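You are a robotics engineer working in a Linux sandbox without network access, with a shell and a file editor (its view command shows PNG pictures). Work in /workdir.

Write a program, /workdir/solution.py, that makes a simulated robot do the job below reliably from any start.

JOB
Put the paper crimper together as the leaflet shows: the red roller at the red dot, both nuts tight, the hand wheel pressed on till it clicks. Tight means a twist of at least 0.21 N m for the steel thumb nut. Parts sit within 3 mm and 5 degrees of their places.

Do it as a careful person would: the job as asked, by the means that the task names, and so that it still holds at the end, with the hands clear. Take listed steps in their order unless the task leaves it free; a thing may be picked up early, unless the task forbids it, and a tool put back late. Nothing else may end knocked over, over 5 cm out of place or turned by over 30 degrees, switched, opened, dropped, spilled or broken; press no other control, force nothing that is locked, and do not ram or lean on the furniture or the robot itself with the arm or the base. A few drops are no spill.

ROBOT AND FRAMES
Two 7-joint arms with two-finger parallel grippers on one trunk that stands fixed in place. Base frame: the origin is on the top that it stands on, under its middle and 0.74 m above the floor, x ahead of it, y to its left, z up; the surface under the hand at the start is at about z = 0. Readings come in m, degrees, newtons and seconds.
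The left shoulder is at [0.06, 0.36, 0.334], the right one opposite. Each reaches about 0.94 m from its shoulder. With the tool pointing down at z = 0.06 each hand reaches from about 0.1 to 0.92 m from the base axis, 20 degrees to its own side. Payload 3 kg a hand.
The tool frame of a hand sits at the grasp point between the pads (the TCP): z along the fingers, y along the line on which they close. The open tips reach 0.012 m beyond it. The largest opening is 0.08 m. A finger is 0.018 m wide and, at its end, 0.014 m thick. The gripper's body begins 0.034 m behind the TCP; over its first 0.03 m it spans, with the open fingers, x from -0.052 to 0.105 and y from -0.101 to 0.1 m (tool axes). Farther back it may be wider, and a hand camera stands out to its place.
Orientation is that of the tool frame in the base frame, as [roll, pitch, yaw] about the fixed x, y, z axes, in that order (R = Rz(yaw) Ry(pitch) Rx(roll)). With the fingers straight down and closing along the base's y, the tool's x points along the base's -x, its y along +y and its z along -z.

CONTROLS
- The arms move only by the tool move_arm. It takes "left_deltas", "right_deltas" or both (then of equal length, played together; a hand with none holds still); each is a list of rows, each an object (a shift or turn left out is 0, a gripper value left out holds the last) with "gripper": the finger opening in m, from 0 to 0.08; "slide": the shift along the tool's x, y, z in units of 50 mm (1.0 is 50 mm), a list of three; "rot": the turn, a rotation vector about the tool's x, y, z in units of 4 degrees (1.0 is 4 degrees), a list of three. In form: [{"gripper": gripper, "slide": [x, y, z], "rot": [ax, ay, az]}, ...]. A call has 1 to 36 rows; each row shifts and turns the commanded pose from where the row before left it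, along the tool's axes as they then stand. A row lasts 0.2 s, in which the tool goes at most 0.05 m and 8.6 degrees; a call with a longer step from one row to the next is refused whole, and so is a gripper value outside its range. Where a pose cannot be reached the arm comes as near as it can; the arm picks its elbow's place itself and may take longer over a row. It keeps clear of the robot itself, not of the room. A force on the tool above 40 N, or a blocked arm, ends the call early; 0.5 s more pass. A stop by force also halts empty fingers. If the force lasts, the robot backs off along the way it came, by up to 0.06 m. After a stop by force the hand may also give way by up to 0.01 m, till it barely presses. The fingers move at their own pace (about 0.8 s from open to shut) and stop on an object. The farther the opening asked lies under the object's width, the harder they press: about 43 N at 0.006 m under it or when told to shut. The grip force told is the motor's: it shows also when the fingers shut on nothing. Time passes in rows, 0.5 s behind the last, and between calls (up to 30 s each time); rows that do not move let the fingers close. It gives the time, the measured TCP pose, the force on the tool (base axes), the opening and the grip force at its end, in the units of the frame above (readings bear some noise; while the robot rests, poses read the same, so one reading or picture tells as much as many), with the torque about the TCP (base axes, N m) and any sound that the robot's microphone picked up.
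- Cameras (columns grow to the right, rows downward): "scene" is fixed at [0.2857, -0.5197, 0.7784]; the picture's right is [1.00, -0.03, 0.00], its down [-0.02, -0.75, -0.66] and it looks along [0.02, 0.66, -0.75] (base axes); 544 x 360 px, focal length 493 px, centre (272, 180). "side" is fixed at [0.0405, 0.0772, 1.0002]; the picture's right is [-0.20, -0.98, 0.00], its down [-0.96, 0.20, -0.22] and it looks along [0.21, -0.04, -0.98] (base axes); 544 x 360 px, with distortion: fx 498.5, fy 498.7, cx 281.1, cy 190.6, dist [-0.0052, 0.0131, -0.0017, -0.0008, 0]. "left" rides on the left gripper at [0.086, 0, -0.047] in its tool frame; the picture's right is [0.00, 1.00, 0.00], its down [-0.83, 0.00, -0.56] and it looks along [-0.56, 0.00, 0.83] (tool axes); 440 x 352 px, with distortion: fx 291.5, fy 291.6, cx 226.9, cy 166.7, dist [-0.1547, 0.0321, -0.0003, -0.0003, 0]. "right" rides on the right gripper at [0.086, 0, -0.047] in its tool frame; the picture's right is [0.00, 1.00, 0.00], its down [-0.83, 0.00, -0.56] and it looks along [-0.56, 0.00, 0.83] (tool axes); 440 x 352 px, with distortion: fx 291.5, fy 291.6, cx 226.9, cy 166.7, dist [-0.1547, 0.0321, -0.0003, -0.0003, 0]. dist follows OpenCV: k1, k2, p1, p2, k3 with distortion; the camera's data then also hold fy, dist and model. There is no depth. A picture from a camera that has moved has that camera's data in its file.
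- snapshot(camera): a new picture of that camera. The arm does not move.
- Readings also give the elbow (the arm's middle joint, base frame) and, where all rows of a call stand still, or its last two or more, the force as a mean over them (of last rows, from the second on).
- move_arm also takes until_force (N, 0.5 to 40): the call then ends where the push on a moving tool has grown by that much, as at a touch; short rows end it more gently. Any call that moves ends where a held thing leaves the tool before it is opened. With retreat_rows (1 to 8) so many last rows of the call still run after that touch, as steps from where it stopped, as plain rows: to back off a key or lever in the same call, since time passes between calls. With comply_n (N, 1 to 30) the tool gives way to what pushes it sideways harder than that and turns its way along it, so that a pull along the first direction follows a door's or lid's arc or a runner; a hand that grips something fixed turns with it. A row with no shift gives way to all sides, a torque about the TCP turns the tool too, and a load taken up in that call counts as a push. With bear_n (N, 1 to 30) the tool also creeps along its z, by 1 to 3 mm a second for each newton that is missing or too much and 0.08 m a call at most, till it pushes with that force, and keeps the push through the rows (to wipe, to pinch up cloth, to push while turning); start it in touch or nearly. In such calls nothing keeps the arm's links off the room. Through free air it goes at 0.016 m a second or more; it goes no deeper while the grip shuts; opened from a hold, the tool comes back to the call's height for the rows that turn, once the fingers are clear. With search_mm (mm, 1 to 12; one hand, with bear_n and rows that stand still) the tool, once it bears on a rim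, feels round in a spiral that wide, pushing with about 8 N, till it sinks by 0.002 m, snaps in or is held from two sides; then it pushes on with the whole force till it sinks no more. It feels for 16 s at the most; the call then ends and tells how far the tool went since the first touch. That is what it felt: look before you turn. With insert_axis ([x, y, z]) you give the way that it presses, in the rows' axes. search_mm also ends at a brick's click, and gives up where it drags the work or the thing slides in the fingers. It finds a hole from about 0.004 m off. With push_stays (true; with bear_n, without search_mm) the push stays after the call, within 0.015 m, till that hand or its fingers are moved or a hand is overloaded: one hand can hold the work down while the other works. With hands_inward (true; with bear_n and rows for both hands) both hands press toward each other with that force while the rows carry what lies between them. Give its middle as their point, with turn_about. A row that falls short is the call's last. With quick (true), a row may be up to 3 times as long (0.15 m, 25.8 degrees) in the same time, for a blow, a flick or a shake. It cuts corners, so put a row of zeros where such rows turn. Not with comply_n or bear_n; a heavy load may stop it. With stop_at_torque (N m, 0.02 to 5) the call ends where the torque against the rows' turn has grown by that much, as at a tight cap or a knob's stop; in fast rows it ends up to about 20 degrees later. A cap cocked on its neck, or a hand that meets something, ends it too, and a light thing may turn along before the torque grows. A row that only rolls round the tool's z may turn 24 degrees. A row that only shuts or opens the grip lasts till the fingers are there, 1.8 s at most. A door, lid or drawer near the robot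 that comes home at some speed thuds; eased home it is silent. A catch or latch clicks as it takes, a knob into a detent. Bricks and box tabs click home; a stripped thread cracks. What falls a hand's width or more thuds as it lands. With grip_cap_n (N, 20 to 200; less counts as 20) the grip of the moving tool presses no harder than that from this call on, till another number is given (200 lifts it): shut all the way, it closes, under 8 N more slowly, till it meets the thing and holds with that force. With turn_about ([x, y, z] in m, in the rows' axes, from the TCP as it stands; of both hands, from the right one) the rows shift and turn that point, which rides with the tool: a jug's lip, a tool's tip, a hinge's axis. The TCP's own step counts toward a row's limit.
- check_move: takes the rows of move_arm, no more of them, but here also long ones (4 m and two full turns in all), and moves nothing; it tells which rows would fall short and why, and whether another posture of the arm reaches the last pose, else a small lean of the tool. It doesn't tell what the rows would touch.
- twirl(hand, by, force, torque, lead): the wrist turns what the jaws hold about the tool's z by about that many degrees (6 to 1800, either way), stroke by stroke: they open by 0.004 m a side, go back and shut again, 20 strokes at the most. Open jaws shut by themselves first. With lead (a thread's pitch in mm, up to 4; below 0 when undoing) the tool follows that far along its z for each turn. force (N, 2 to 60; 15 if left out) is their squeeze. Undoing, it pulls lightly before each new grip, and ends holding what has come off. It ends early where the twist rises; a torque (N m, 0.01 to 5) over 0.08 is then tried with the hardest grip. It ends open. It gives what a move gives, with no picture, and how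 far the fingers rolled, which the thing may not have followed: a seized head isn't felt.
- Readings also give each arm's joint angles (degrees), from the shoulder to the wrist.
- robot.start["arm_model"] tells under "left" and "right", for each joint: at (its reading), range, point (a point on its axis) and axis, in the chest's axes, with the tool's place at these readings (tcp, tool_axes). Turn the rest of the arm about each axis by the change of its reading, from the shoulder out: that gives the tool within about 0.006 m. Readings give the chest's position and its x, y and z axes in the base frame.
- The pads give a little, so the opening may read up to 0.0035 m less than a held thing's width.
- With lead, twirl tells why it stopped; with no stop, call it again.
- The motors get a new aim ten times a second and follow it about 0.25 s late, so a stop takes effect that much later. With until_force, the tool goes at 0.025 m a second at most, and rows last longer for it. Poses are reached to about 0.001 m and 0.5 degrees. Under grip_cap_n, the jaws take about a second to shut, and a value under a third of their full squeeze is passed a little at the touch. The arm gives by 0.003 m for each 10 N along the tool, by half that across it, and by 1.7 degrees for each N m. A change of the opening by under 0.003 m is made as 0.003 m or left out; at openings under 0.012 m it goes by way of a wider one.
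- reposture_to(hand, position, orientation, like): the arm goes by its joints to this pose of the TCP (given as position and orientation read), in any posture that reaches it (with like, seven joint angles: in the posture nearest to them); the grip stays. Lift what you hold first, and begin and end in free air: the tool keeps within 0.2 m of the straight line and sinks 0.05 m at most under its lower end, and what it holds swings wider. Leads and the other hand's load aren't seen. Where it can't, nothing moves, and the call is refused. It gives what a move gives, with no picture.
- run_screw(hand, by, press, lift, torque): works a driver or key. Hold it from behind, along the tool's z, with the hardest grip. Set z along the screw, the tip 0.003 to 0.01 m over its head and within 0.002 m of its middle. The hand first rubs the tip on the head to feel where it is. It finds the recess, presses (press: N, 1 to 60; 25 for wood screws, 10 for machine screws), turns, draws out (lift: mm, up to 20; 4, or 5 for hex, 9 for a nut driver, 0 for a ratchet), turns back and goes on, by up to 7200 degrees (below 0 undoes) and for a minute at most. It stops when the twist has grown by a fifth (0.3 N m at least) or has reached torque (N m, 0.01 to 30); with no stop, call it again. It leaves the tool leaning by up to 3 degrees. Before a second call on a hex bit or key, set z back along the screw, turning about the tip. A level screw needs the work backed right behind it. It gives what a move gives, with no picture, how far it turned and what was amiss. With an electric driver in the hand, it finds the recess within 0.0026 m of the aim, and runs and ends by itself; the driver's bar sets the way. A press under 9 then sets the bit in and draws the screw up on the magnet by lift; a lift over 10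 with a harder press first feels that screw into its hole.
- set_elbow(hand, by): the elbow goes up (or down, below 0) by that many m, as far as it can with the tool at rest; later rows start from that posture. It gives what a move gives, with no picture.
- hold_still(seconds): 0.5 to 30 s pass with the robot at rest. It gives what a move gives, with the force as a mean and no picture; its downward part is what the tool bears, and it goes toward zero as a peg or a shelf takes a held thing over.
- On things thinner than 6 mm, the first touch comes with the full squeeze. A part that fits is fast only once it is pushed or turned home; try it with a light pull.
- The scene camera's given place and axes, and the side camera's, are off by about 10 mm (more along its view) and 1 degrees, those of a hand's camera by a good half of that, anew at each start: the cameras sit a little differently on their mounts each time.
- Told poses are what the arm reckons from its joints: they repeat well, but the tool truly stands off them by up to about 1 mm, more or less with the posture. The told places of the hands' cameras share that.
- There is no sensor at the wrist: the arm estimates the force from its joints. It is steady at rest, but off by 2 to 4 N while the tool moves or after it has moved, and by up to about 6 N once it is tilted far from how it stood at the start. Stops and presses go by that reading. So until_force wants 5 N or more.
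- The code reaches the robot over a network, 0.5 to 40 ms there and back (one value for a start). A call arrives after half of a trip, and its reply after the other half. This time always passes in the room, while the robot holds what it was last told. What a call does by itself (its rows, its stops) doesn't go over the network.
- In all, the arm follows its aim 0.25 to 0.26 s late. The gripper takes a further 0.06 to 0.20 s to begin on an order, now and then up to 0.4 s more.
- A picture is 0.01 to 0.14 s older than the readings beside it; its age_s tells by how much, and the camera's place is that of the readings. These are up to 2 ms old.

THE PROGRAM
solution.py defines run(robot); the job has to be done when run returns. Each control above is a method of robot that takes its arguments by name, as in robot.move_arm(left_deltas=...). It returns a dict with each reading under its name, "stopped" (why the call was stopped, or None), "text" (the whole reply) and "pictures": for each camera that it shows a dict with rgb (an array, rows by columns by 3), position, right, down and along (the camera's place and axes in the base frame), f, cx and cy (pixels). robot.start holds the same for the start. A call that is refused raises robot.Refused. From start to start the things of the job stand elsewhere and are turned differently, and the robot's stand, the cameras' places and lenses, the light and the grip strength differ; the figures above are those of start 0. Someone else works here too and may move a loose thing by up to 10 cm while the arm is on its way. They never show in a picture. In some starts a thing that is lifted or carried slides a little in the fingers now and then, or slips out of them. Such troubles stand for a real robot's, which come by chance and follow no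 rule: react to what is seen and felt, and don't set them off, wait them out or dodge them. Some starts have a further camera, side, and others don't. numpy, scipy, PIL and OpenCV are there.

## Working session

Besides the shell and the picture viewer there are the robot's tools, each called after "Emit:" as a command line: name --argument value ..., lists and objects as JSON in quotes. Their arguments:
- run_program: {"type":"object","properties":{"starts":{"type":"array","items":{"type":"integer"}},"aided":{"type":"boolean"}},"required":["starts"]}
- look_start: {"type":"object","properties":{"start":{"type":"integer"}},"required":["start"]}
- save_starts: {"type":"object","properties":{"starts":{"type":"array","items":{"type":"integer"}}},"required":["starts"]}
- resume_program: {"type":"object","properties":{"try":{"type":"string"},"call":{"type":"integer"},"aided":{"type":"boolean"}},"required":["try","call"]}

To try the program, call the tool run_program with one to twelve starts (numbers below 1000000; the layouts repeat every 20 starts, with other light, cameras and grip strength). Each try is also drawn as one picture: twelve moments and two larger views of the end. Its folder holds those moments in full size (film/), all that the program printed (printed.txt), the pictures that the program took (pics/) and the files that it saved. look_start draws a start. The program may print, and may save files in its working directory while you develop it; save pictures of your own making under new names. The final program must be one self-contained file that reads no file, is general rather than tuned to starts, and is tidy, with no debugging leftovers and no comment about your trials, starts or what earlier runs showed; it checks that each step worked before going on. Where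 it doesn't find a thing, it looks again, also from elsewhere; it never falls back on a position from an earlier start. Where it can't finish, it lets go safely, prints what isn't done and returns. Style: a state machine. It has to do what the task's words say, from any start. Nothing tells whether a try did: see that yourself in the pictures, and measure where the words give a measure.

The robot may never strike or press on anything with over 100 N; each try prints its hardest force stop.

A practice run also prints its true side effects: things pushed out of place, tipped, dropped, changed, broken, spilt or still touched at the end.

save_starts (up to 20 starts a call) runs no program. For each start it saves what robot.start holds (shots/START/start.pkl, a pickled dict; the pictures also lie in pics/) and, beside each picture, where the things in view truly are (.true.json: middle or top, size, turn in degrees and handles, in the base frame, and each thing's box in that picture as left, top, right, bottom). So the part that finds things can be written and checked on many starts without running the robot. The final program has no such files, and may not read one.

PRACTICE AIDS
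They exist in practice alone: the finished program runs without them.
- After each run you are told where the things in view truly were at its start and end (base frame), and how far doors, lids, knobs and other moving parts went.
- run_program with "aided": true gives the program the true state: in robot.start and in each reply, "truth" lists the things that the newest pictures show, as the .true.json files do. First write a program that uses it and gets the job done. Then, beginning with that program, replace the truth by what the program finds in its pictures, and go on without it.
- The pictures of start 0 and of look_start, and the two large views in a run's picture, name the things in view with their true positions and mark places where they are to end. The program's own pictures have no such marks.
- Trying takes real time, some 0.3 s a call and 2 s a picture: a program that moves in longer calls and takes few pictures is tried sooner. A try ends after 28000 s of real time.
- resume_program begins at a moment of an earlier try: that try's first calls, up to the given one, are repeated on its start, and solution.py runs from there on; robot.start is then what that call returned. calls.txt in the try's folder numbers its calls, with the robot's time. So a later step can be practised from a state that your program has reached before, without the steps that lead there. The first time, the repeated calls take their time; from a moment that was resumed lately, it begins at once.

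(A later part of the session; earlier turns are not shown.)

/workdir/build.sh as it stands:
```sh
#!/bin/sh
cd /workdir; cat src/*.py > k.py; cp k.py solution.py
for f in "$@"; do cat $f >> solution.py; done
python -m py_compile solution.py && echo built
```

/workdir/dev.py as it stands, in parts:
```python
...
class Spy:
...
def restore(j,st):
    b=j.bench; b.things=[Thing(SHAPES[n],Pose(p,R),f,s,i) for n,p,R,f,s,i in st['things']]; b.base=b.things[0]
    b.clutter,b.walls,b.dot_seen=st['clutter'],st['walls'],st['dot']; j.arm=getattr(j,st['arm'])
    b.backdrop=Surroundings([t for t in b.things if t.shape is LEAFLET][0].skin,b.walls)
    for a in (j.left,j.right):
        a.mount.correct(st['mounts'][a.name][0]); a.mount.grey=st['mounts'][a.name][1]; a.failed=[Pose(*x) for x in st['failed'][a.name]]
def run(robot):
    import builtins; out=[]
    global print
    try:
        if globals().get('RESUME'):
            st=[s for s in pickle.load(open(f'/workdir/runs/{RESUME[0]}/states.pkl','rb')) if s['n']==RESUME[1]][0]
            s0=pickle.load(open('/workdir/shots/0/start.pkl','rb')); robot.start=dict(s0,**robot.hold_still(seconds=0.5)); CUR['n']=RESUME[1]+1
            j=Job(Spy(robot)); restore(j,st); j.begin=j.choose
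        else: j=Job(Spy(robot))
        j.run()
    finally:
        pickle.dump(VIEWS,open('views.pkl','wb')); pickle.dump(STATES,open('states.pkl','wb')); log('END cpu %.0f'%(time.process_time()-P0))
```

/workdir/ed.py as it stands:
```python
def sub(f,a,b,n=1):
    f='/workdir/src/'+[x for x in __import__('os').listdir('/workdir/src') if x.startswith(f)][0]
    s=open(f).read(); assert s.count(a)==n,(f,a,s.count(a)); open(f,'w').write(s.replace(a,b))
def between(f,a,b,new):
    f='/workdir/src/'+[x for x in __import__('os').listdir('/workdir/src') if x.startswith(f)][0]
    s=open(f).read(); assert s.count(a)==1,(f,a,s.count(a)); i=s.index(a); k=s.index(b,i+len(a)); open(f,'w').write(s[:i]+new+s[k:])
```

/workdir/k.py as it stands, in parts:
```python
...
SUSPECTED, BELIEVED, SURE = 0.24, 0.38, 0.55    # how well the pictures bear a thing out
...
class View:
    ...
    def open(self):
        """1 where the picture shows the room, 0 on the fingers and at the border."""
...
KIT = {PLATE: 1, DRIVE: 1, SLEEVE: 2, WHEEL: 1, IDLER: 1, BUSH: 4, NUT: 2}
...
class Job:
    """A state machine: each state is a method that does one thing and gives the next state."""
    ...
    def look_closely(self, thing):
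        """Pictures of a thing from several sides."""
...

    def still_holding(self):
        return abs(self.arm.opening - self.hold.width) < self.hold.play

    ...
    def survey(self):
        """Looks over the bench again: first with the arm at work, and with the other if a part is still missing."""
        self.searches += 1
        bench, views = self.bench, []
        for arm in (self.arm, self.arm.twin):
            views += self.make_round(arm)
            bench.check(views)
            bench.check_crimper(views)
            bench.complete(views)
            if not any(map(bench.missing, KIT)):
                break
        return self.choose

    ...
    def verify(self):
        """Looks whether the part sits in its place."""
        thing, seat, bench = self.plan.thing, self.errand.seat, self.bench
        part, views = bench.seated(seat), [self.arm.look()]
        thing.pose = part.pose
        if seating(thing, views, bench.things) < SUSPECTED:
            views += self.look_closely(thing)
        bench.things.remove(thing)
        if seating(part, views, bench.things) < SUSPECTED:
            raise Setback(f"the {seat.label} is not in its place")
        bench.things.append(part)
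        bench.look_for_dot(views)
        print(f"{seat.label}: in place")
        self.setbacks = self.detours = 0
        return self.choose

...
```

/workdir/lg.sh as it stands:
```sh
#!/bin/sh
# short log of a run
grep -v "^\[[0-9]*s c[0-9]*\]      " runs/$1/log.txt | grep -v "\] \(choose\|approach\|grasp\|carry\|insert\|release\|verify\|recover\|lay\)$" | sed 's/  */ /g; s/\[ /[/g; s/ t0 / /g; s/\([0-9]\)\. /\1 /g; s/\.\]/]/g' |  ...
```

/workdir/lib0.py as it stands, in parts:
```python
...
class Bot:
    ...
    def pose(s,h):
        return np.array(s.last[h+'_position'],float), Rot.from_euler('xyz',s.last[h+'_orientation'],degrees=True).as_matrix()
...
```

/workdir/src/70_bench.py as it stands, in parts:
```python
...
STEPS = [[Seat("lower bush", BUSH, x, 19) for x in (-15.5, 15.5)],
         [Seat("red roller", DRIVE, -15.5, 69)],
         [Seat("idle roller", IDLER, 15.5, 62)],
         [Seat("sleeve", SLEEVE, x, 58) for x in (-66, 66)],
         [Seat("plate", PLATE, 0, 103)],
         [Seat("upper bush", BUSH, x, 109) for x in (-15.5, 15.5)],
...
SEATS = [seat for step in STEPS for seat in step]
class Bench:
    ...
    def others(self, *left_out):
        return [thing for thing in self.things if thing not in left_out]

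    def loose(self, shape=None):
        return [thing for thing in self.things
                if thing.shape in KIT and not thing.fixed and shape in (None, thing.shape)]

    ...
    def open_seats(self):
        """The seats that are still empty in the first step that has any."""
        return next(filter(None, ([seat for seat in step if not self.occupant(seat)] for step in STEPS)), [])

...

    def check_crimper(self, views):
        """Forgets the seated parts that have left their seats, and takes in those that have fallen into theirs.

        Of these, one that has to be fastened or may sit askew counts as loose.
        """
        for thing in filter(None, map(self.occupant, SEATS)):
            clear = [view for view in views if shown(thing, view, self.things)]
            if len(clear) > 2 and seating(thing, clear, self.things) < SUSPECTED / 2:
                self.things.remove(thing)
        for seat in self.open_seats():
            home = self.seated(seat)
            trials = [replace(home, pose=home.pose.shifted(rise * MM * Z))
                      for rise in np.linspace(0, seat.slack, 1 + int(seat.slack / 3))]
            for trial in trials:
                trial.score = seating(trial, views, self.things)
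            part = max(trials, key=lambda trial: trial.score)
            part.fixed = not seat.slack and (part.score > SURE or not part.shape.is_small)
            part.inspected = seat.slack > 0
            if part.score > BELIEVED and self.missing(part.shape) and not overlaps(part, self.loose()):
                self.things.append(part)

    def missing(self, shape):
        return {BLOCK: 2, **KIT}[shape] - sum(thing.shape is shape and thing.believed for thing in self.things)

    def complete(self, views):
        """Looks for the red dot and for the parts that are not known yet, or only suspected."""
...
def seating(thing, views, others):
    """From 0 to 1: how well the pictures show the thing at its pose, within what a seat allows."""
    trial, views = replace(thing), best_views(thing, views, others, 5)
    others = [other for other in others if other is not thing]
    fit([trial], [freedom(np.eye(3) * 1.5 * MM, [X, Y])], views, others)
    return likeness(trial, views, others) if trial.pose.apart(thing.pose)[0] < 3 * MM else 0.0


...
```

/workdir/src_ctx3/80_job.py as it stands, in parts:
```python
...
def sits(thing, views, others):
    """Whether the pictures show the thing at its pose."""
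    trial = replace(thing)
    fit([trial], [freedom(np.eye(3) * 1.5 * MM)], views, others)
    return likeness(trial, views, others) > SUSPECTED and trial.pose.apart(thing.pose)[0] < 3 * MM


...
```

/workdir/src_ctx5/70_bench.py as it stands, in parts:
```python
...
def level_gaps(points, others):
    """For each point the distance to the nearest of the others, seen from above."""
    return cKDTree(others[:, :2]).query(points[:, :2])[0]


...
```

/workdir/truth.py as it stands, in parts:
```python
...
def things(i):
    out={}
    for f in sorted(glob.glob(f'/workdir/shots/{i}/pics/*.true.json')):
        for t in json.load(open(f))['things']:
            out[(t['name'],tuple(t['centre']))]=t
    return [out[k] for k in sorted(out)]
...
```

```bash
cd /workdir && cat src/25_find*; sed -n 1,58p src/20_fit*
```

```text
# ---------------------------------------------------------------- finding things

CELL = 2.5 * MM
GRID = np.stack(np.meshgrid(np.arange(*AREA[0], CELL), np.arange(*AREA[1], CELL), [0.0], indexing="ij"), -1)[:, :, 0]


def consensus(views, cue, layers, known=()):
    """For some layers of points: how much the pictures agree that this material is there."""
    total, seen = np.zeros((2, *layers.shape[:-1]), np.float32)
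    for view in views:
        shown = view.open_without(known)
        votes = sample(np.dstack([shown * view.cue(cue), shown]), view.project(layers))
        total += votes[..., 0]
        seen += votes[..., 1]
    return total / (seen + 0.5)


def levels(heights, grid=GRID):
    return np.array([grid + height * Z for height in heights], np.float32)


def rectangles(material, half, count):
    """The best rectangular patches of a map that have these half sides, as (place, yaw, match)."""
    material = material.copy()
    reach = math.ceil((np.linalg.norm(half) + 12 * MM) / CELL)
    offsets = np.stack(np.mgrid[-reach:reach + 1, -reach:reach + 1], -1) * CELL
    matches = []
    for yaw in range(0, 180, 4):
        beyond = (np.abs(offsets @ about(Z, yaw)[:2, :2]) - half).max(-1)
        inside, around = beyond < 0, (beyond > 3 * MM) & (beyond < 12 * MM)
        matches.append(cv2.filter2D(material, -1, inside / inside.sum() - 0.7 * around / around.sum(),
                                    borderType=cv2.BORDER_CONSTANT))
    match, yaws = np.max(matches, 0), 4 * np.argmax(matches, 0)
    for _ in range(count):
        cell = np.unravel_index(match.argmax(), match.shape)
        if match[cell] < 0.15:
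            return
        yield GRID[cell], yaws[cell], match[cell]
        match[(np.abs((GRID - GRID[cell]) @ about(Z, yaws[cell]))[..., :2] < half + half.min()).all(-1)] = 0


def guess_slabs(views, shape, known=(), count=1):
    """First guesses of a flat shape's pose on the table."""
    material = consensus(views, shape.cue, levels([2 * shape.boxes[0, 1, 2]]), known)[0]
    return [replace(resting(shape, place, 0.0, yaw=yaw), score=match)
            for place, yaw, match in rectangles(material, shape.boxes[0, 1, :2], count)]


def peaks(material, width, count):
    """The places of those of a map's hills of about that width that stand out most."""
    smooth, wide = (cv2.GaussianBlur(material, (0, 0), share * width / CELL) for share in (0.25, 0.8))
    height = smooth - 0.6 * wide
    tops = np.argwhere((height == ndimage.maximum_filter(height, round(width / CELL))) & (smooth > 0.2))
    return [GRID[tuple(cell)] for cell in sorted(tops, key=lambda cell: -height[tuple(cell)])[:count]]


def floors_under(place, known, margin=0.0):
    """The heights at which something may lie at a place: the table, and the tops of flat things there."""
    floors = {0.0}
    for thing in known:
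        if thing.shape in (BASE, PLATE, BLOCK):
            offset = np.abs(thing.pose.local(place * (1, 1, 0) + thing.pose.p[2] * Z))
            floors |= {round(thing.pose.p[2] + high[2], 3) for _, high in thing.shape.boxes
                       if (offset[:2] < high[:2] + margin).all()}
    return sorted(floors)


def ways_to_lie(shape, place, known):
    """Two lists of guesses for a small round part at a place: the likely ones, and the rest."""
    floors = floors_under(place, known, shape.radius)
    stacked = [2 * other.half for other in (BUSH, NUT, WHEEL)]
    return ([resting(shape, place, floor) for floor in floors + stacked],
            [resting(shape, place, floor, tilt, yaw) for floor in floors for tilt in shape.tilts[1:]
             for yaw in (range(0, 360, 15) if tilt % 180 else [0])])


def ways_to_stand(shape, place, known):
    """As ways_to_lie for a long round part; a roller may stand with its shaft in a hole."""
    floors = floors_under(place, known, 8 * MM)
    floors += [floor - SHAFT for floor in floors if floor > SHAFT and shape is not SLEEVE]
    return ([resting(shape, place, floor, tilt) for floor in floors for tilt in shape.tilts if tilt != 90],)


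def ways_to_recline(shape, place, yaw, known):
    """As ways_to_lie for a long round part whose thickest piece lies about along yaw.

    It may lie flat, flat but further turned, or with one end propped up.
    """
    middle = shape.rounds[shape.rounds[:, 4].argmax(), 2:4].mean()
    little, further = (-4, 0, 4), (-43, -35, -27, -19, -11, 11, 19, 27, 35, 43)
    return tuple([resting(shape, place - middle * heading(way), floor, tilt, way)
                  for floor, tilt in itertools.product(floors_under(place, known), tilts)
                  for way in yaw + np.add.outer((0, 180), turns).ravel()]
                 for tilts, turns in (((90,), little), ((90,), further), ((66, 74, 82, 98, 106, 114), little)))


def guess_rounds(views, shape, known, count):
    """First guesses of a round shape's pose: for each likely place, the ways it may lie there."""
    cue = "grey edges" if shape.cue == "grey" else shape.cue
    alike = [thing for thing in known if thing.shape is LEAFLET
             or thing.shape.is_round and shape.cue in (thing.shape.cue, "grey")]
    if shape.is_small:
        yield from (ways_to_lie(shape, thing.pose.p, known) for thing in known
                    if thing.shape.is_round and not thing.fixed and abs(thing.foot - 2 * shape.half) < 2.5 * MM
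                    and floors_under(thing.pose.p, known, thing.shape.radius) == [0.0])
        floors = [0.0, 0.01, 0.018, 0.026] + [thing.top for thing in known if thing.shape is PLATE and thing.fixed]
        table, *higher = consensus(views, cue, levels(np.array(floors) + 1.6 * shape.half), alike)
        material = np.maximum(table, 0.85 * np.max(higher, 0))
        material[GRID[..., 1] < known[0].pose.p[1] - KIT_REACH] *= 0.6
        yield from (ways_to_lie(shape, place, known) for place in peaks(material, 2 * shape.radius, count))
        return
    maps = consensus(views, cue, levels([shape.radius, 0.04, 0.06, 0.08]), alike)
    yield from (ways_to_stand(shape, place, known) for place in peaks(maps[1:].mean(0), 2 * shape.radius, count))
    bottom, top = shape.rounds[shape.rounds[:, 4].argmax(), 2:4]
    half = np.array([(top - bottom) / 2, shape.radius]) + 5 * MM * (cue == "grey edges")
    for place, yaw, _ in rectangles(maps[0], half, count):
        yield ways_to_recline(shape, place, yaw, known)


def shown(thing, view, others, reach=0.45):
    """Whether most of the thing is in a picture, near enough and not hidden."""
    points = thing.skin[::5]
    return (np.linalg.norm(view.eye.p - thing.pose.p) < reach
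            and (view.shows(points) & ~behind(points, view.eye.p, others, thing)).mean() > 0.6)


def best_views(thing, views, others, count):
    """The pictures that show most of the thing, and largest."""
    views = [view for view in views if view.shows(thing.skin[::9]).any()]
    worth = [len(visible_edges(thing, view, others)[0]) / np.linalg.norm(view.eye.p - thing.pose.p) for view in views]
    return [views[i] for i in np.argsort(worth)[::-1][:count] if worth[i] > 0]


def colouring(thing, views, others):
    """From 0 to 1: how much of a round thing's thickest part has the colour of its material."""
    x, y, bottom, top, radius = thing.shape.rounds[thing.shape.rounds[:, 4].argmax()]
    heights = np.linspace(bottom, top, 7)[1:-1]
    points = thing.pose.place(np.vstack([circle(x, y, z, 0.75 * radius, 1.0)[0] for z in heights]))
    votes = [[0.0]]
    for view in views:
        keep = view.shows(points) & ~behind(points, view.eye.p, others, thing)
        votes.append(sample(view.cue(thing.shape.cue), view.project(points))[keep])
    return np.concatenate(votes).mean()


def silhouette(thing, views, others):
    """From 0 to 1: how well a small thing's outline fits the patch of its colour."""
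    disc = np.array([(x, y) for x in range(-14, 15) for y in range(-14, 15) if math.hypot(x, y) < 14.5]) / 11
    alike = [other for other in others if other.shape.cue == thing.shape.cue]
    both, either = 0.0, 10.0
    for view in views:
        eye, size = view.eye.p, thing.shape.size
        rays = thing.pose.p + size * disc @ swing(Z, thing.pose.p - eye)[:, :2].T - eye
        front, back = (eye + rays + depth * unit(rays) for depth in (-size / 2, 0.1))
        inside = thing.shape.hides(thing.pose.local(back), thing.pose.local(eye), 0.0)
        keep = view.shows(front) & ~behind(front, eye, others, thing) & (inside | ~behind(back, eye, alike, thing))
        colour = sample(view.cue(thing.shape.cue), view.project(front))
        both += np.minimum(colour, inside)[keep].sum()
        either += np.maximum(colour, inside)[keep].sum()
    return both / either


def likeness(thing, views, others):
    """From 0 to 1: how well the pictures bear the thing out, in edges and in colour.

    The edges of brass drown in its glints, so there the outline counts as much.
    """
    edges = agreement(thing, views, others)
    if thing.shape.cue == "brass":
        return (edges + ramp(silhouette(thing, views, others), 0.4, 1.0)) / 2
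    return edges * min(1.0, 2.5 * colouring(thing, views, others)) if thing.shape.is_round else edges


def overlaps(thing, others):
    """Whether a good part of the thing would lie inside another, or in the table."""
    points = thing.pose.p + 0.8 * (thing.skin[::3] - thing.pose.p)
    return thing.foot < -4 * MM or any(other.shape.holds(other.pose.local(points)).mean() > 0.15
                                       for other in others if other is not thing and other.shape is not PEG)


def settle(rounds, views, known):
    """Fits the guesses for one place, a list at a time till one is sure, and gives the best or None."""
    reach = (9 if rounds[0][0].shape.cue == "brass" else 16.5) * MM
    shifts = lattice((X, reach, 1.5 * MM), (Y, reach, 1.5 * MM))
    views = best_views(max(rounds[0], key=lambda guess: guess.foot), views, known, 7)
    results = []
    for guesses in rounds if views else ():
        tried = []
        for guess in guesses:
            shift, match = best_shift(guess, shifts, views, known)
            tried.append((match, Thing(guess.shape, guess.pose.shifted(shift))))
        tried = [thing for _, thing in sorted(tried, key=lambda pair: -pair[0]) if not overlaps(thing, known)]
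        kinds = {(round(thing.tilt), round(bearing(thing.pose.axis) / 45)): thing for thing in tried[::-1]}
        for thing in dict.fromkeys([*tried[:2], *kinds.values()]):
            fit([thing], [on_floor()], views, known, (2, 1.5, 1, 1))
            thing.score = 0.0 if overlaps(thing, known) else likeness(thing, views, known)
            results.append(thing)
        best = max(results, key=lambda thing: thing.score, default=None)
        if best and best.score > SURE + 0.05:
            return best
    if not results or best.score < 0.8 * SUSPECTED:
        return None
    leaning = [replace(thing) for thing in sorted(results, key=lambda thing: -thing.score)[:4]]
    for thing in leaning:
        fit([thing], [any_way()], views, known, (3, 2, 2, 1.5, 1, 1))
        thing.score = 0.0 if overlaps(thing, known) else likeness(thing, views, known)
    rival = max(leaning, key=lambda thing: thing.score)
    return rival if rival.score > best.score + 0.08 * (round(best.tilt) in best.shape.tilts) else best


def find_parts(views, shape, known, count, hunch=None):
    """Up to count parts of that shape besides those known, best first.

    A hunch is a part as it may lie, and only its surroundings are then searched.
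    What only one picture of several shows counts for less.
    """
    if shape.is_round:
        places = guess_rounds(views, shape, known, count + 5)
    else:
        places = (([replace(guess, pose=guess.pose.shifted(floor * Z)) for floor in floors_under(guess.pose.p, known)],)
                  for guess in guess_slabs(views, shape, known, count + 2))
    if hunch:
        expected = ([hunch], *(ways_to_lie(shape, hunch.pose.p, known) if shape.is_small else ()))
        places = [expected, *(rounds for rounds in places if flat(rounds[0][0].pose.p - hunch.pose.p) < 0.07)]
    found = []
    for rounds in places:
        thing = settle(rounds, views, known)
        if thing and sum(shown(thing, view, known, 0.6) for view in views) < min(2, len(views)):
            thing.score *= 0.7
        if thing and thing.score > SUSPECTED and not mistaken(thing, views, known):
            found = [other for other in found if other.score > thing.score or not overlaps(other, [thing])]
            found += [] if overlaps(thing, found) else [thing]
        if sum(other.score > SURE for other in found) >= count:
            break
    return sorted(found, key=lambda thing: -thing.score)[:count]


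def mistaken(thing, views, known):
    """Whether an unsure small part is more likely one of another kit: a tile far to the right, or a brass nut."""
    if thing.score > SURE or not thing.shape.is_small:
        return False
    if not upright(thing) and thing.pose.p[1] < known[0].pose.p[1] - KIT_REACH:
        return True
    rival = thing.shape is BUSH and settle([[resting(BRASS_NUT, thing.pose.p, 0.0)]], views, known)
    return bool(rival) and rival.score > thing.score


def find_dot(views, base, known):
    """The side of the base's x (1 or -1) on which the red dot is; None if no dot shows."""
    places = list(itertools.product((1, -1), (1, -1)))
    spots = np.array([circle(15.5 * MM * side, 22 * MM * edge, 9 * MM, 2 * MM)[0] for side, edge in places])
    redness = consensus(views, "red", base.pose.place(spots), [thing for thing in known if thing is not base]).mean(1)
    return places[redness.argmax()][0] if redness.max() > 0.3 + np.sort(redness)[-2] else None


def line_match(views, points, direction, known=()):
    """How well the pictures show an edge along direction, for each row of points."""
    total, seen = np.zeros((2, *points.shape[:-2]))
    for view in views:
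        uv = view.project(points)
        normals = unit(view.project(points + MM * direction) - uv)[..., ::-1] * [1, -1]
        shown = sample(view.open_without(known), uv) * (view.eye.local(points)[..., 2] > 0.05)
        total += (shown * alignment(view, uv, normals)).sum(-1)
        seen += shown.sum(-1)
    return total / (seen + 0.3 * points.shape[-2])


def first_hill(values):
    """The index of the first hill that is nearly as high as the highest."""
    foot = np.argmax(values > 0.6 * values.max())
    return foot + np.argmax(values[foot:foot + 4])


def find_leaflet(views, base, known):
    """The easel behind the base, by its foot line, its two side edges and its green pictures."""
    starts = base.pose.p * (1, 1, 0) + np.arange(0.09, 0.24, MM)[:, None] * X
    yaws = np.arange(-6.0, 6.1, 0.5)
    along = np.array([heading(90 + yaw) for yaw in yaws])[:, None, None]
    match = line_match(views, starts[:, None] + np.linspace(-0.14, 0.14, 30)[:, None] * along, along, known)
    row = match.max(1).argmax()
    R = about(Z, yaws[row]) @ about(Y, LEAFLET_LEAN - 90)
    length, width = 2 * LEAFLET.boxes[0, 1, :2]
    feet = starts[first_hill(match[row])] + np.arange(-width, width, MM)[:, None] * R[:, 1]
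    face = feet[:, None] + np.linspace(0.0, 0.15, 25)[:, None] * R[:, 0]
    sides = ndimage.maximum_filter1d(line_match(views, face, R[:, 0], known), 5)
    green = np.cumsum(consensus(views, "green", face, known).sum(1))
    apart = round(width / MM)
    between = green[apart:] - green[:-apart]
    middle = feet[(sides[apart:] + sides[:-apart] + between / (between.max() + 1e-6)).argmax() + apart // 2]
    return Thing(LEAFLET, Pose(middle + length / 2 * R[:, 0], R), fixed=True)


def find_wall(views, known):
    """The y of the foot of the wall on the left, as far out as the table can be seen."""
    ys = NEAREST_WALLS[1] + np.arange(-0.06, 0.17, MM)
    match = line_match(views, ys[:, None, None] * Y + np.linspace(0.2, 0.6, 40)[:, None] * X, X, known)
    return ys[first_hill(match)]


def level_gaps(points, others):
    """For each point the distance to the nearest of the others, seen from above."""
    return cKDTree(others[:, :2]).query(points[:, :2])[0]


def apart_from(points, things):
    """Those of the points that cannot belong to one of the things."""
    return points[level_gaps(points, np.vstack([thing.skin for thing in things])) > 0.03]


def find_clutter(views, known):
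    """Points of whatever else stands on the bench: all pictures show something unknown there."""
    layers = levels(np.arange(0.015, 0.14, 0.015), GRID[::3, ::3])
    busy = consensus(views, "busy", layers, known) > 0.6
    return apart_from(layers[ndimage.binary_opening(np.logical_and.accumulate(busy), np.ones((1, 2, 2)))], known)


# ---------------------------------------------------------------- fitting shapes to pictures

def freedom(shifts=(), spins=()):
    """The ways in which a fit may move a thing, as columns scaled to the doubt in each.

    Shifts are vectors in m, spins are vectors in degrees.
    """
    return np.array([np.r_[shift, 0, 0, 0] for shift in shifts]
                    + [np.r_[0, 0, 0, np.radians(spin)] for spin in spins]).reshape(-1, 6).T


def on_floor(doubt=5 * MM):
    """A thing at rest can slide, and turn about the vertical."""
    return freedom([X * doubt, Y * doubt], [Z * 10])


def any_way():
    """A thing that leans on another can also rise and tip."""
    return np.hstack([on_floor(), freedom([Z * 2 * MM], [X * 6, Y * 6])])


def behind(points, eye, others, thing):
    """Which of the thing's points the other things hide from an eye."""
    hidden = np.zeros(len(points), bool)
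    others = [other for other in others if other is not thing]
    offsets = np.array([other.pose.p for other in others]).reshape(-1, 3) - eye
    sight = thing.pose.p - eye
    gaps = np.linalg.norm(offsets - np.clip(offsets @ sight / (sight @ sight), 0, 1)[:, None] * sight, axis=1)
    for other, gap in zip(others, gaps):
        if gap < other.shape.size + thing.shape.size:
            hidden |= other.shape.hides(other.pose.local(points), other.pose.local(eye), -0.5 * MM)
    return hidden


def visible_edges(thing, view, others):
    """The thing's edges in a picture: points, pixels, normals, and pixels per metre along x, y, z."""
    own_eye = thing.pose.local(view.eye.p)
    points, tangents = thing.shape.outline(own_eye)
    keep = ~thing.shape.hides(points, own_eye, -0.25 * MM)
    points, tangents = thing.pose.place(points[keep]), tangents[keep] @ thing.pose.R.T
    uv, slopes = view.slopes(points)
    keep = (sample(view.open, uv) > 0.9) & ~behind(points, view.eye.p, others, thing)
    along = unit(np.einsum("ni,nij->nj", tangents[keep], slopes[keep]))
    return points[keep], uv[keep], along[:, ::-1] * [1, -1], slopes[keep]


def alignment(view, uv, normals):
    """From -1 to 1: whether the picture has an edge across these normals at these pixels."""
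    grain, across, down = sample(view.grain, uv), normals[..., 0], normals[..., 1]
    return grain[..., 0] * (across ** 2 - down ** 2) + 2 * grain[..., 1] * across * down


def nearest_edges(view, uv, normals, reach):
    """How many pixels along each normal the picture's edge lies, and how far to trust it."""
    steps = np.arange(-math.ceil(3 * reach) - 2, math.ceil(3 * reach) + 3) / 2
    profile = sample(view.image, uv[:, None] + steps[:, None] * normals[:, None])
```

```bash
cd /workdir && rm -rf src_ctx6 && cp -r src src_ctx6 && cat > e1.py <<'E'
from ed import *
between('70','    def check_crimper(self, views):','        for seat in self.open_seats():\n            home','''    def take_in(self, views):
        """Takes in the parts that have fallen into their seats; as loose, if they need fastening or may sit askew."""
''')
sub('70','''    def missing(self, shape):''','''    def shaky(self):
        """The seated parts that a falling thing can knock out, as no stud, shaft or later part holds them."""
        def is_free(thing):
            points = np.vstack([other.skin for other in self.others(thing)])
            return level_gaps(thing.pose.p[None], points[points[:, 2] > thing.pose.p[2]])[0] > 0.012

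        return [thing for thing in map(self.occupant, SEATS) if thing and is_free(thing)]

    def unseat(self, thing):
        """Forgets a part that has left its seat. What was put in after it has to go in again."""
        self.things.remove(thing)
        step = next(number for number, step in enumerate(STEPS) if not all(map(self.occupant, step)))
        for part in filter(None, map(self.occupant, itertools.chain(*STEPS[step + 1:]))):
            part.fixed = False

    def missing(self, shape):''')
sub('80','''            bench.check_crimper(views)
            bench.complete(views)
            if not any(map(bench.missing, KIT)):
                break
''','''            bench.take_in(views)
            bench.complete(views)
            if not any(map(bench.missing, KIT)):
                break
        for thing in bench.shaky():
            if thing.fixed and not self.sits(thing, views):
                bench.unseat(thing)
                bench.complete(views)
''')
sub('80','''    def still_holding(self):''','''    def sits(self, thing, views):
        """Whether a part shows in its seat: in these pictures, or else in some from near, which are added to them."""
        if seating(thing, views, self.bench.things) > SUSPECTED:
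            return True
        views += self.look_closely(thing)
        return seating(thing, views, self.bench.things) > SUSPECTED

    def still_holding(self):''')
sub('80','''        if seating(thing, views, bench.things) < SUSPECTED:
            views += self.look_closely(thing)
        bench.things.remove(thing)
        if seating(part, views, bench.things) < SUSPECTED:
''','''        is_seated = self.sits(thing, views)
        bench.things.remove(thing)
        if not is_seated:
''')
E
python e1.py && sed -n '/def take_in/,/def missing/p' src/70_bench.py
python - <<'E'
s=open('/workdir/dev.py').read()
s=s.replace("robot.start=dict(s0,**robot.hold_still(seconds=0.5)); CUR['n']=RESUME[1]+1\n            j=Job(Spy(robot)); restore(j,st); j.begin=j.choose",
"robot.start=dict(s0,**robot.hold_still(seconds=0.5)); CUR['n']=RESUME[1]+1\n            j=Job(Spy(robot)); restore(j,st); j.begin=j.choose\n            if len(RESUME)>2:\n                b=j.bench; b.things.remove(min(b.loose(),key=lambda t:np.linalg.norm(t.pose.p[:2]*1e3-RESUME[2]))); j.begin=j.survey")
open('/workdir/dev.py','w').write(s)
E
grep -n "RESUME" dev.py; sed -n 205,220p runs/047_start95/calls.txt; sed -n 283,292p runs/047_start64/calls.txt
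```

```text
    def take_in(self, views):
        """Takes in the parts that have fallen into their seats; as loose, if they need fastening or may sit askew."""
        for seat in self.open_seats():
            home = self.seated(seat)
            trials = [replace(home, pose=home.pose.shifted(rise * MM * Z))
                      for rise in np.linspace(0, seat.slack, 1 + int(seat.slack / 3))]
            for trial in trials:
                trial.score = seating(trial, views, self.things)
            part = max(trials, key=lambda trial: trial.score)
            part.fixed = not seat.slack and (part.score > SURE or not part.shape.is_small)
            part.inspected = seat.slack > 0
            if part.score > BELIEVED and self.missing(part.shape) and not overlaps(part, self.loose()):
                self.things.append(part)

    def shaky(self):
        """The seated parts that a falling thing can knock out, as no stud, shaft or later part holds them."""
        def is_free(thing):
            points = np.vstack([other.skin for other in self.others(thing)])
            return level_gaps(thing.pose.p[None], points[points[:, 2] > thing.pose.p[2]])[0] > 0.012

        return [thing for thing in map(self.occupant, SEATS) if thing and is_free(thing)]

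    def unseat(self, thing):
        """Forgets a part that has left its seat. What was put in after it has to go in again."""
        self.things.remove(thing)
        step = next(number for number, step in enumerate(STEPS) if not all(map(self.occupant, step)))
        for part in filter(None, map(self.occupant, itertools.chain(*STEPS[step + 1:]))):
            part.fixed = False

    def missing(self, shape):
104:        if globals().get('RESUME'):
105:            st=[s for s in pickle.load(open(f'/workdir/runs/{RESUME[0]}/states.pkl','rb')) if s['n']==RESUME[1]][0]
106:            s0=pickle.load(open('/workdir/shots/0/start.pkl','rb')); robot.start=dict(s0,**robot.hold_still(seconds=0.5)); CUR['n']=RESUME[1]+1
108:            if len(RESUME)>2:
109:                b=j.bench; b.things.remove(min(b.loose(),key=lambda t:np.linalg.norm(t.pose.p[:2]*1e3-RESUME[2]))); j.begin=j.survey
205 383.8 s move_arm
206 384.9 s move_arm
207 386.8 s move_arm
208 386.9 s check_move
209 388.4 s move_arm
210 390.9 s reposture_to
211 390.9 s check_move
212 391.8 s move_arm
213 392.7 s move_arm
214 393.6 s move_arm
215 395.5 s reposture_to
216 396.8 s move_arm
217 397.7 s move_arm
218 397.7 s snapshot
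219 399.4 s move_arm
220 399.4 s snapshot
283 483.2 s reposture_to
284 483.2 s check_move
285 484.9 s move_arm
286 486.4 s move_arm
287 487.5 s move_arm
288 488.8 s move_arm
289 491.4 s move_arm
290 493.8 s reposture_to
291 495.0 s move_arm
292 495.9 s move_arm
```

```bash
cd /workdir && echo "LIMIT=2500; RESUME=('047_start95',194,(391,301))" > res.py && ./build.sh dev.py res.py
```

```text
built
```

Emit:
resume_program --try "047_start95" --call 214 --aided true

```text
start 95: the program ran to its end; ended at 1591 s after 482 calls; force stops 0; side effects: embosser leaflet was pushed out of place; picture: runs/048_start95/film.png
truly, at the start (base frame, m): brass bush middle [0.183, 0.08, 0.008], turned -61.0 degrees; brass bush middle [0.494, 0.243, 0.008], turned 102.0 degrees; spacer sleeve middle [0.377, 0.362, 0.066], turned -77.0 degrees; idle roller middle [0.391, 0.302, 0.061], turned -77.0 degrees; brass bush middle [0.335, -0.071, 0.008], turned -28.0 degrees; brass bush middle [0.276, 0.008, 0.018], turned 41.0 degrees; spacer sleeve middle [0.468, -0.085, 0.066], turned -87.0 degrees; drive roller middle [0.569, -0.033, 0.015], turned -87.0 degrees; bearing plate middle [0.226, 0.013, 0.005], turned -18.0 degrees; steel thumb nut middle [0.204, 0.225, 0.009], turned 3.0 degrees; steel thumb nut middle [0.48, 0.064, 0.009], turned -16.0 degrees; hand wheel middle [0.478, 0.158, 0.014], turned -75.0 degrees; paper crimper leaflet middle [0.638, 0.248, 0.133], turned -93.0 degrees; parts block middle [0.354, 0.325, 0.022], turned -77.0 degrees; parts block middle [0.436, -0.056, 0.022], turned -87.0 degrees
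truly, at the end (base frame, m): brass bush middle [0.183, 0.08, 0.008], turned -61.0 degrees; brass bush middle [0.257, 0.144, 0.008], turned -18.0 degrees; spacer sleeve middle [0.377, 0.362, 0.066], turned -77.0 degrees; idle roller middle [0.433, 0.154, 0.033], turned 48.0 degrees; brass bush middle [0.408, 0.109, 0.019], turned 44.0 degrees; brass bush middle [0.408, 0.141, 0.019], turned 52.0 degrees; spacer sleeve middle [0.468, -0.085, 0.066], turned -87.0 degrees; drive roller middle [0.408, 0.109, 0.069], turned 4.0 degrees; bearing plate middle [0.226, 0.013, 0.005], turned -18.0 degrees; steel thumb nut middle [0.204, 0.225, 0.009], turned 3.0 degrees; steel thumb nut middle [0.48, 0.064, 0.009], turned -16.0 degrees; hand wheel middle [0.483, 0.164, 0.014], turned -72.0 degrees
choose: there is no way to bring the idle roller to its place
lower bush: in place
red roller: in place
choose: no idle roller is found
choose: there is no way to bring the idle roller to its place
choose: there is no way to bring the idle roller to its place
choose: no idle roller is found
choose: no idle roller is found
inspect: the right hand does not get down (stopped in row 3 (right hand): the force on the tool changed by as much as was asked; the commanded pose now lies on the row's line, as far along as the tool got)
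choose: no idle roller is found
choose: no idle roller is found
choose: no idle roller is found
Not done: idle roller, sleeve, sleeve, plate, upper bush, upper bush, thumb nut, thumb nut, hand wheel.
```

```bash
cd /workdir && ./lg.sh 048_start95 600 | grep -v "over seat\|true seat\| err \|sag" | sed 's/walls.*90.0//; s/plate\[226[^;]*; sleeve[^;]*; sleeve[^;]*;//; s/nut\[[^;]*;//g' | cut -c1-300
```

```text
[144s c195] survey
[237s c229]   hand wheel[479.1 158.5 13.5] s0.57; bush[183.9 79.7 8 ] t180 s0.49;   bush[316 37.5 8 ] s0.60; idle roller[433 150.6 33 ] t90 s0.52
[244s c229] SETBACK there is no way to bring the idle roller to its place
[244s c229] survey
[295s c242] REFUSED reposture_to it found no way there; nothing moved
[342s c264] seating 0.07 bush[408.4 140.1 19 ] s1.00 14
[357s c278] seating 0.11 bush[408.4 140.1 19 ] s1.00 17
[393s c278]   hand wheel[479 158.4 13.5] s0.57; bush[183.8 79.7 8 ] t180 s0.49;   bush[315.9 37.6 8 ] s0.60; red roller[408.5 109.1 69 ] s1.00; bush[385.1 136 28.4] t90 s0.49
[418s c278] PLAN 25s right red roller[408.5 109.1 69 ] s1.00 -> table[406.7 -88.5 68 ] cost 0.2 hold [0 0 47] | yaw-0 pit-0 o22 c0.0 | yaw-0 pit-0 o22 c0.0
[434s c296] inspect
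[441s c308]   hand wheel[479 158.4 13.5] s0.57; bush[183.8 79.7 8 ] t180 s0.49;   bush[315.9 37.6 8 ] s0.60; bush[385.1 136 28.4] t90 s0.49; red roller[407.1 -88.6 68 ] s0.63
[448s c308] PLAN 7s right bush[315.9 37.6 8 ] s0.60 -> ('lower bush', 15.5) cost 4.9 hold [4 0 14] | yaw60 pit8 o35 c0.2 | yaw50 pit8 o35 c2.6
[464s c329] seating 0.59 bush[408.4 140.1 19 ] s0.60 1
[465s c329] PLAN 2s right bush[385.1 136 28.4] t90 s0.49 -> table[255 145 8.7] t7 cost 7.1 hold [1.8 0 13.5] | yaw-150 pit-60 o25 c5.0 | yaw135 pit23 o35 c0.9
[465s c329] inspect
[475s c347]   hand wheel[479 158.4 13.5] s0.57; bush[183.8 79.7 8 ] t180 s0.49;   red roller[407.1 -88.6 68 ] s0.63; bush[385.3 136.4 28.4] t90 s0.57
[477s c347] PLAN 2s right bush[385.3 136.4 28.4] t90 s0.57 -> table[255 145 8.7] t7 cost 7.0 hold [1.8 0 13.5] | yaw-150 pit-60 o25 c4.9 | yaw135 pit23 o35 c0.9
[492s c369] inspect
[503s c387]   hand wheel[479 158.4 13.5] s0.57; bush[183.8 79.7 8 ] t180 s0.49;   red roller[407.1 -88.6 68 ] s0.63; bush[257.5 144.3 8 ] s0.70
[504s c387] PLAN 0s right red roller[407.1 -88.6 68 ] s0.63 -> ('red roller', -15.5) cost 0.2 hold [0 0 47] | yaw-0 pit-0 o22 c0.0 | yaw-0 pit-0 o22 c0.0
[522s c409] seating 0.55 red roller[408.5 109.1 69 ] s0.63 1
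[522s c409] SETBACK no idle roller is found
[523s c411] survey
[567s c431]   hand wheel[481.5 162.2 13.5] s0.57; bush[183.7 79.7 8 ] t180 s0.49;   bush[257.7 144.3 8 ] s0.70; idle roller[433.7 154.2 33 ] t90 s0.52
[574s c431] SETBACK there is no way to bring the idle roller to its place
[574s c431] survey
[674s c465]   hand wheel[483 163.3 13.5] s0.57; bush[183.9 79.9 8 ] t180 s0.49;   bush[257.5 144.1 8 ] s0.70; idle roller[647.9 -297.6 16.2] t97 s0.26
[677s c465] SETBACK there is no way to bring the idle roller to its place
[677s c465] survey
[772s c498]   hand wheel[483.4 163.3 13.5] s0.57; bush[184 79.8 8 ] t180 s0.49;   bush[257.6 144.1 8 ] s0.70
[772s c498] SETBACK no idle roller is found
[772s c498] survey
[853s c532]   hand wheel[483.6 163.5 13.5] s0.57; bush[183.6 79.8 8 ] t180 s0.49;   bush[257.6 144 8 ] s0.70
[853s c532] SETBACK no idle roller is found
[853s c532] survey
[896s c545] REFUSED reposture_to it found no way there; nothing moved
[935s c567]   hand wheel[483.3 163.3 13.5] s0.57; bush[183.8 79.7 8 ] t180 s0.49;   bush[257.5 144 8 ] s0.70; idle roller[648.7 -292.6 27.8] t112 s0.30
[941s c567] PLAN 5s right idle roller[648.7 -292.6 27.8] t112 s0.30 -> table[570 -80 26.8] t112 cost 5.3 hold [25.6 0 14.9] | yaw171 pit12 o44 c2.2 | yaw-90 pit-31 o44 c0.9
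[941s c567] inspect
[950s c570] SETBACK the right hand does not get down (stopped in row 3 (right hand): the force on the tool changed by as much as was asked; the commanded pose now lies on the row's line, as far along as the tool got)
[952s c572] survey
[1047s c608]   hand wheel[483.1 163.5 13.5] s0.57; bush[183.9 79.9 8 ] t180 s0.49;   bush[257.7 144.1 8 ] s0.70
[1047s c608] SETBACK no idle roller is found
[1047s c608] survey
[1129s c641]   hand wheel[483.5 163.4 13.5] s0.57; bush[183.8 80 8 ] t180 s0.49;   bush[257.6 144.2 8 ] s0.70
[1129s c641] SETBACK no idle roller is found
[1129s c641] survey
[1230s c675]   hand wheel[483.2 163.4 13.5] s0.57; bush[183.9 79.8 8 ] t180 s0.49;   bush[257.5 143.9 8 ] s0.70
[1230s c675] SETBACK no idle roller is found
[1230s c675] give_up
[1230s c675] finish
[1239s c676] END cpu 715
```

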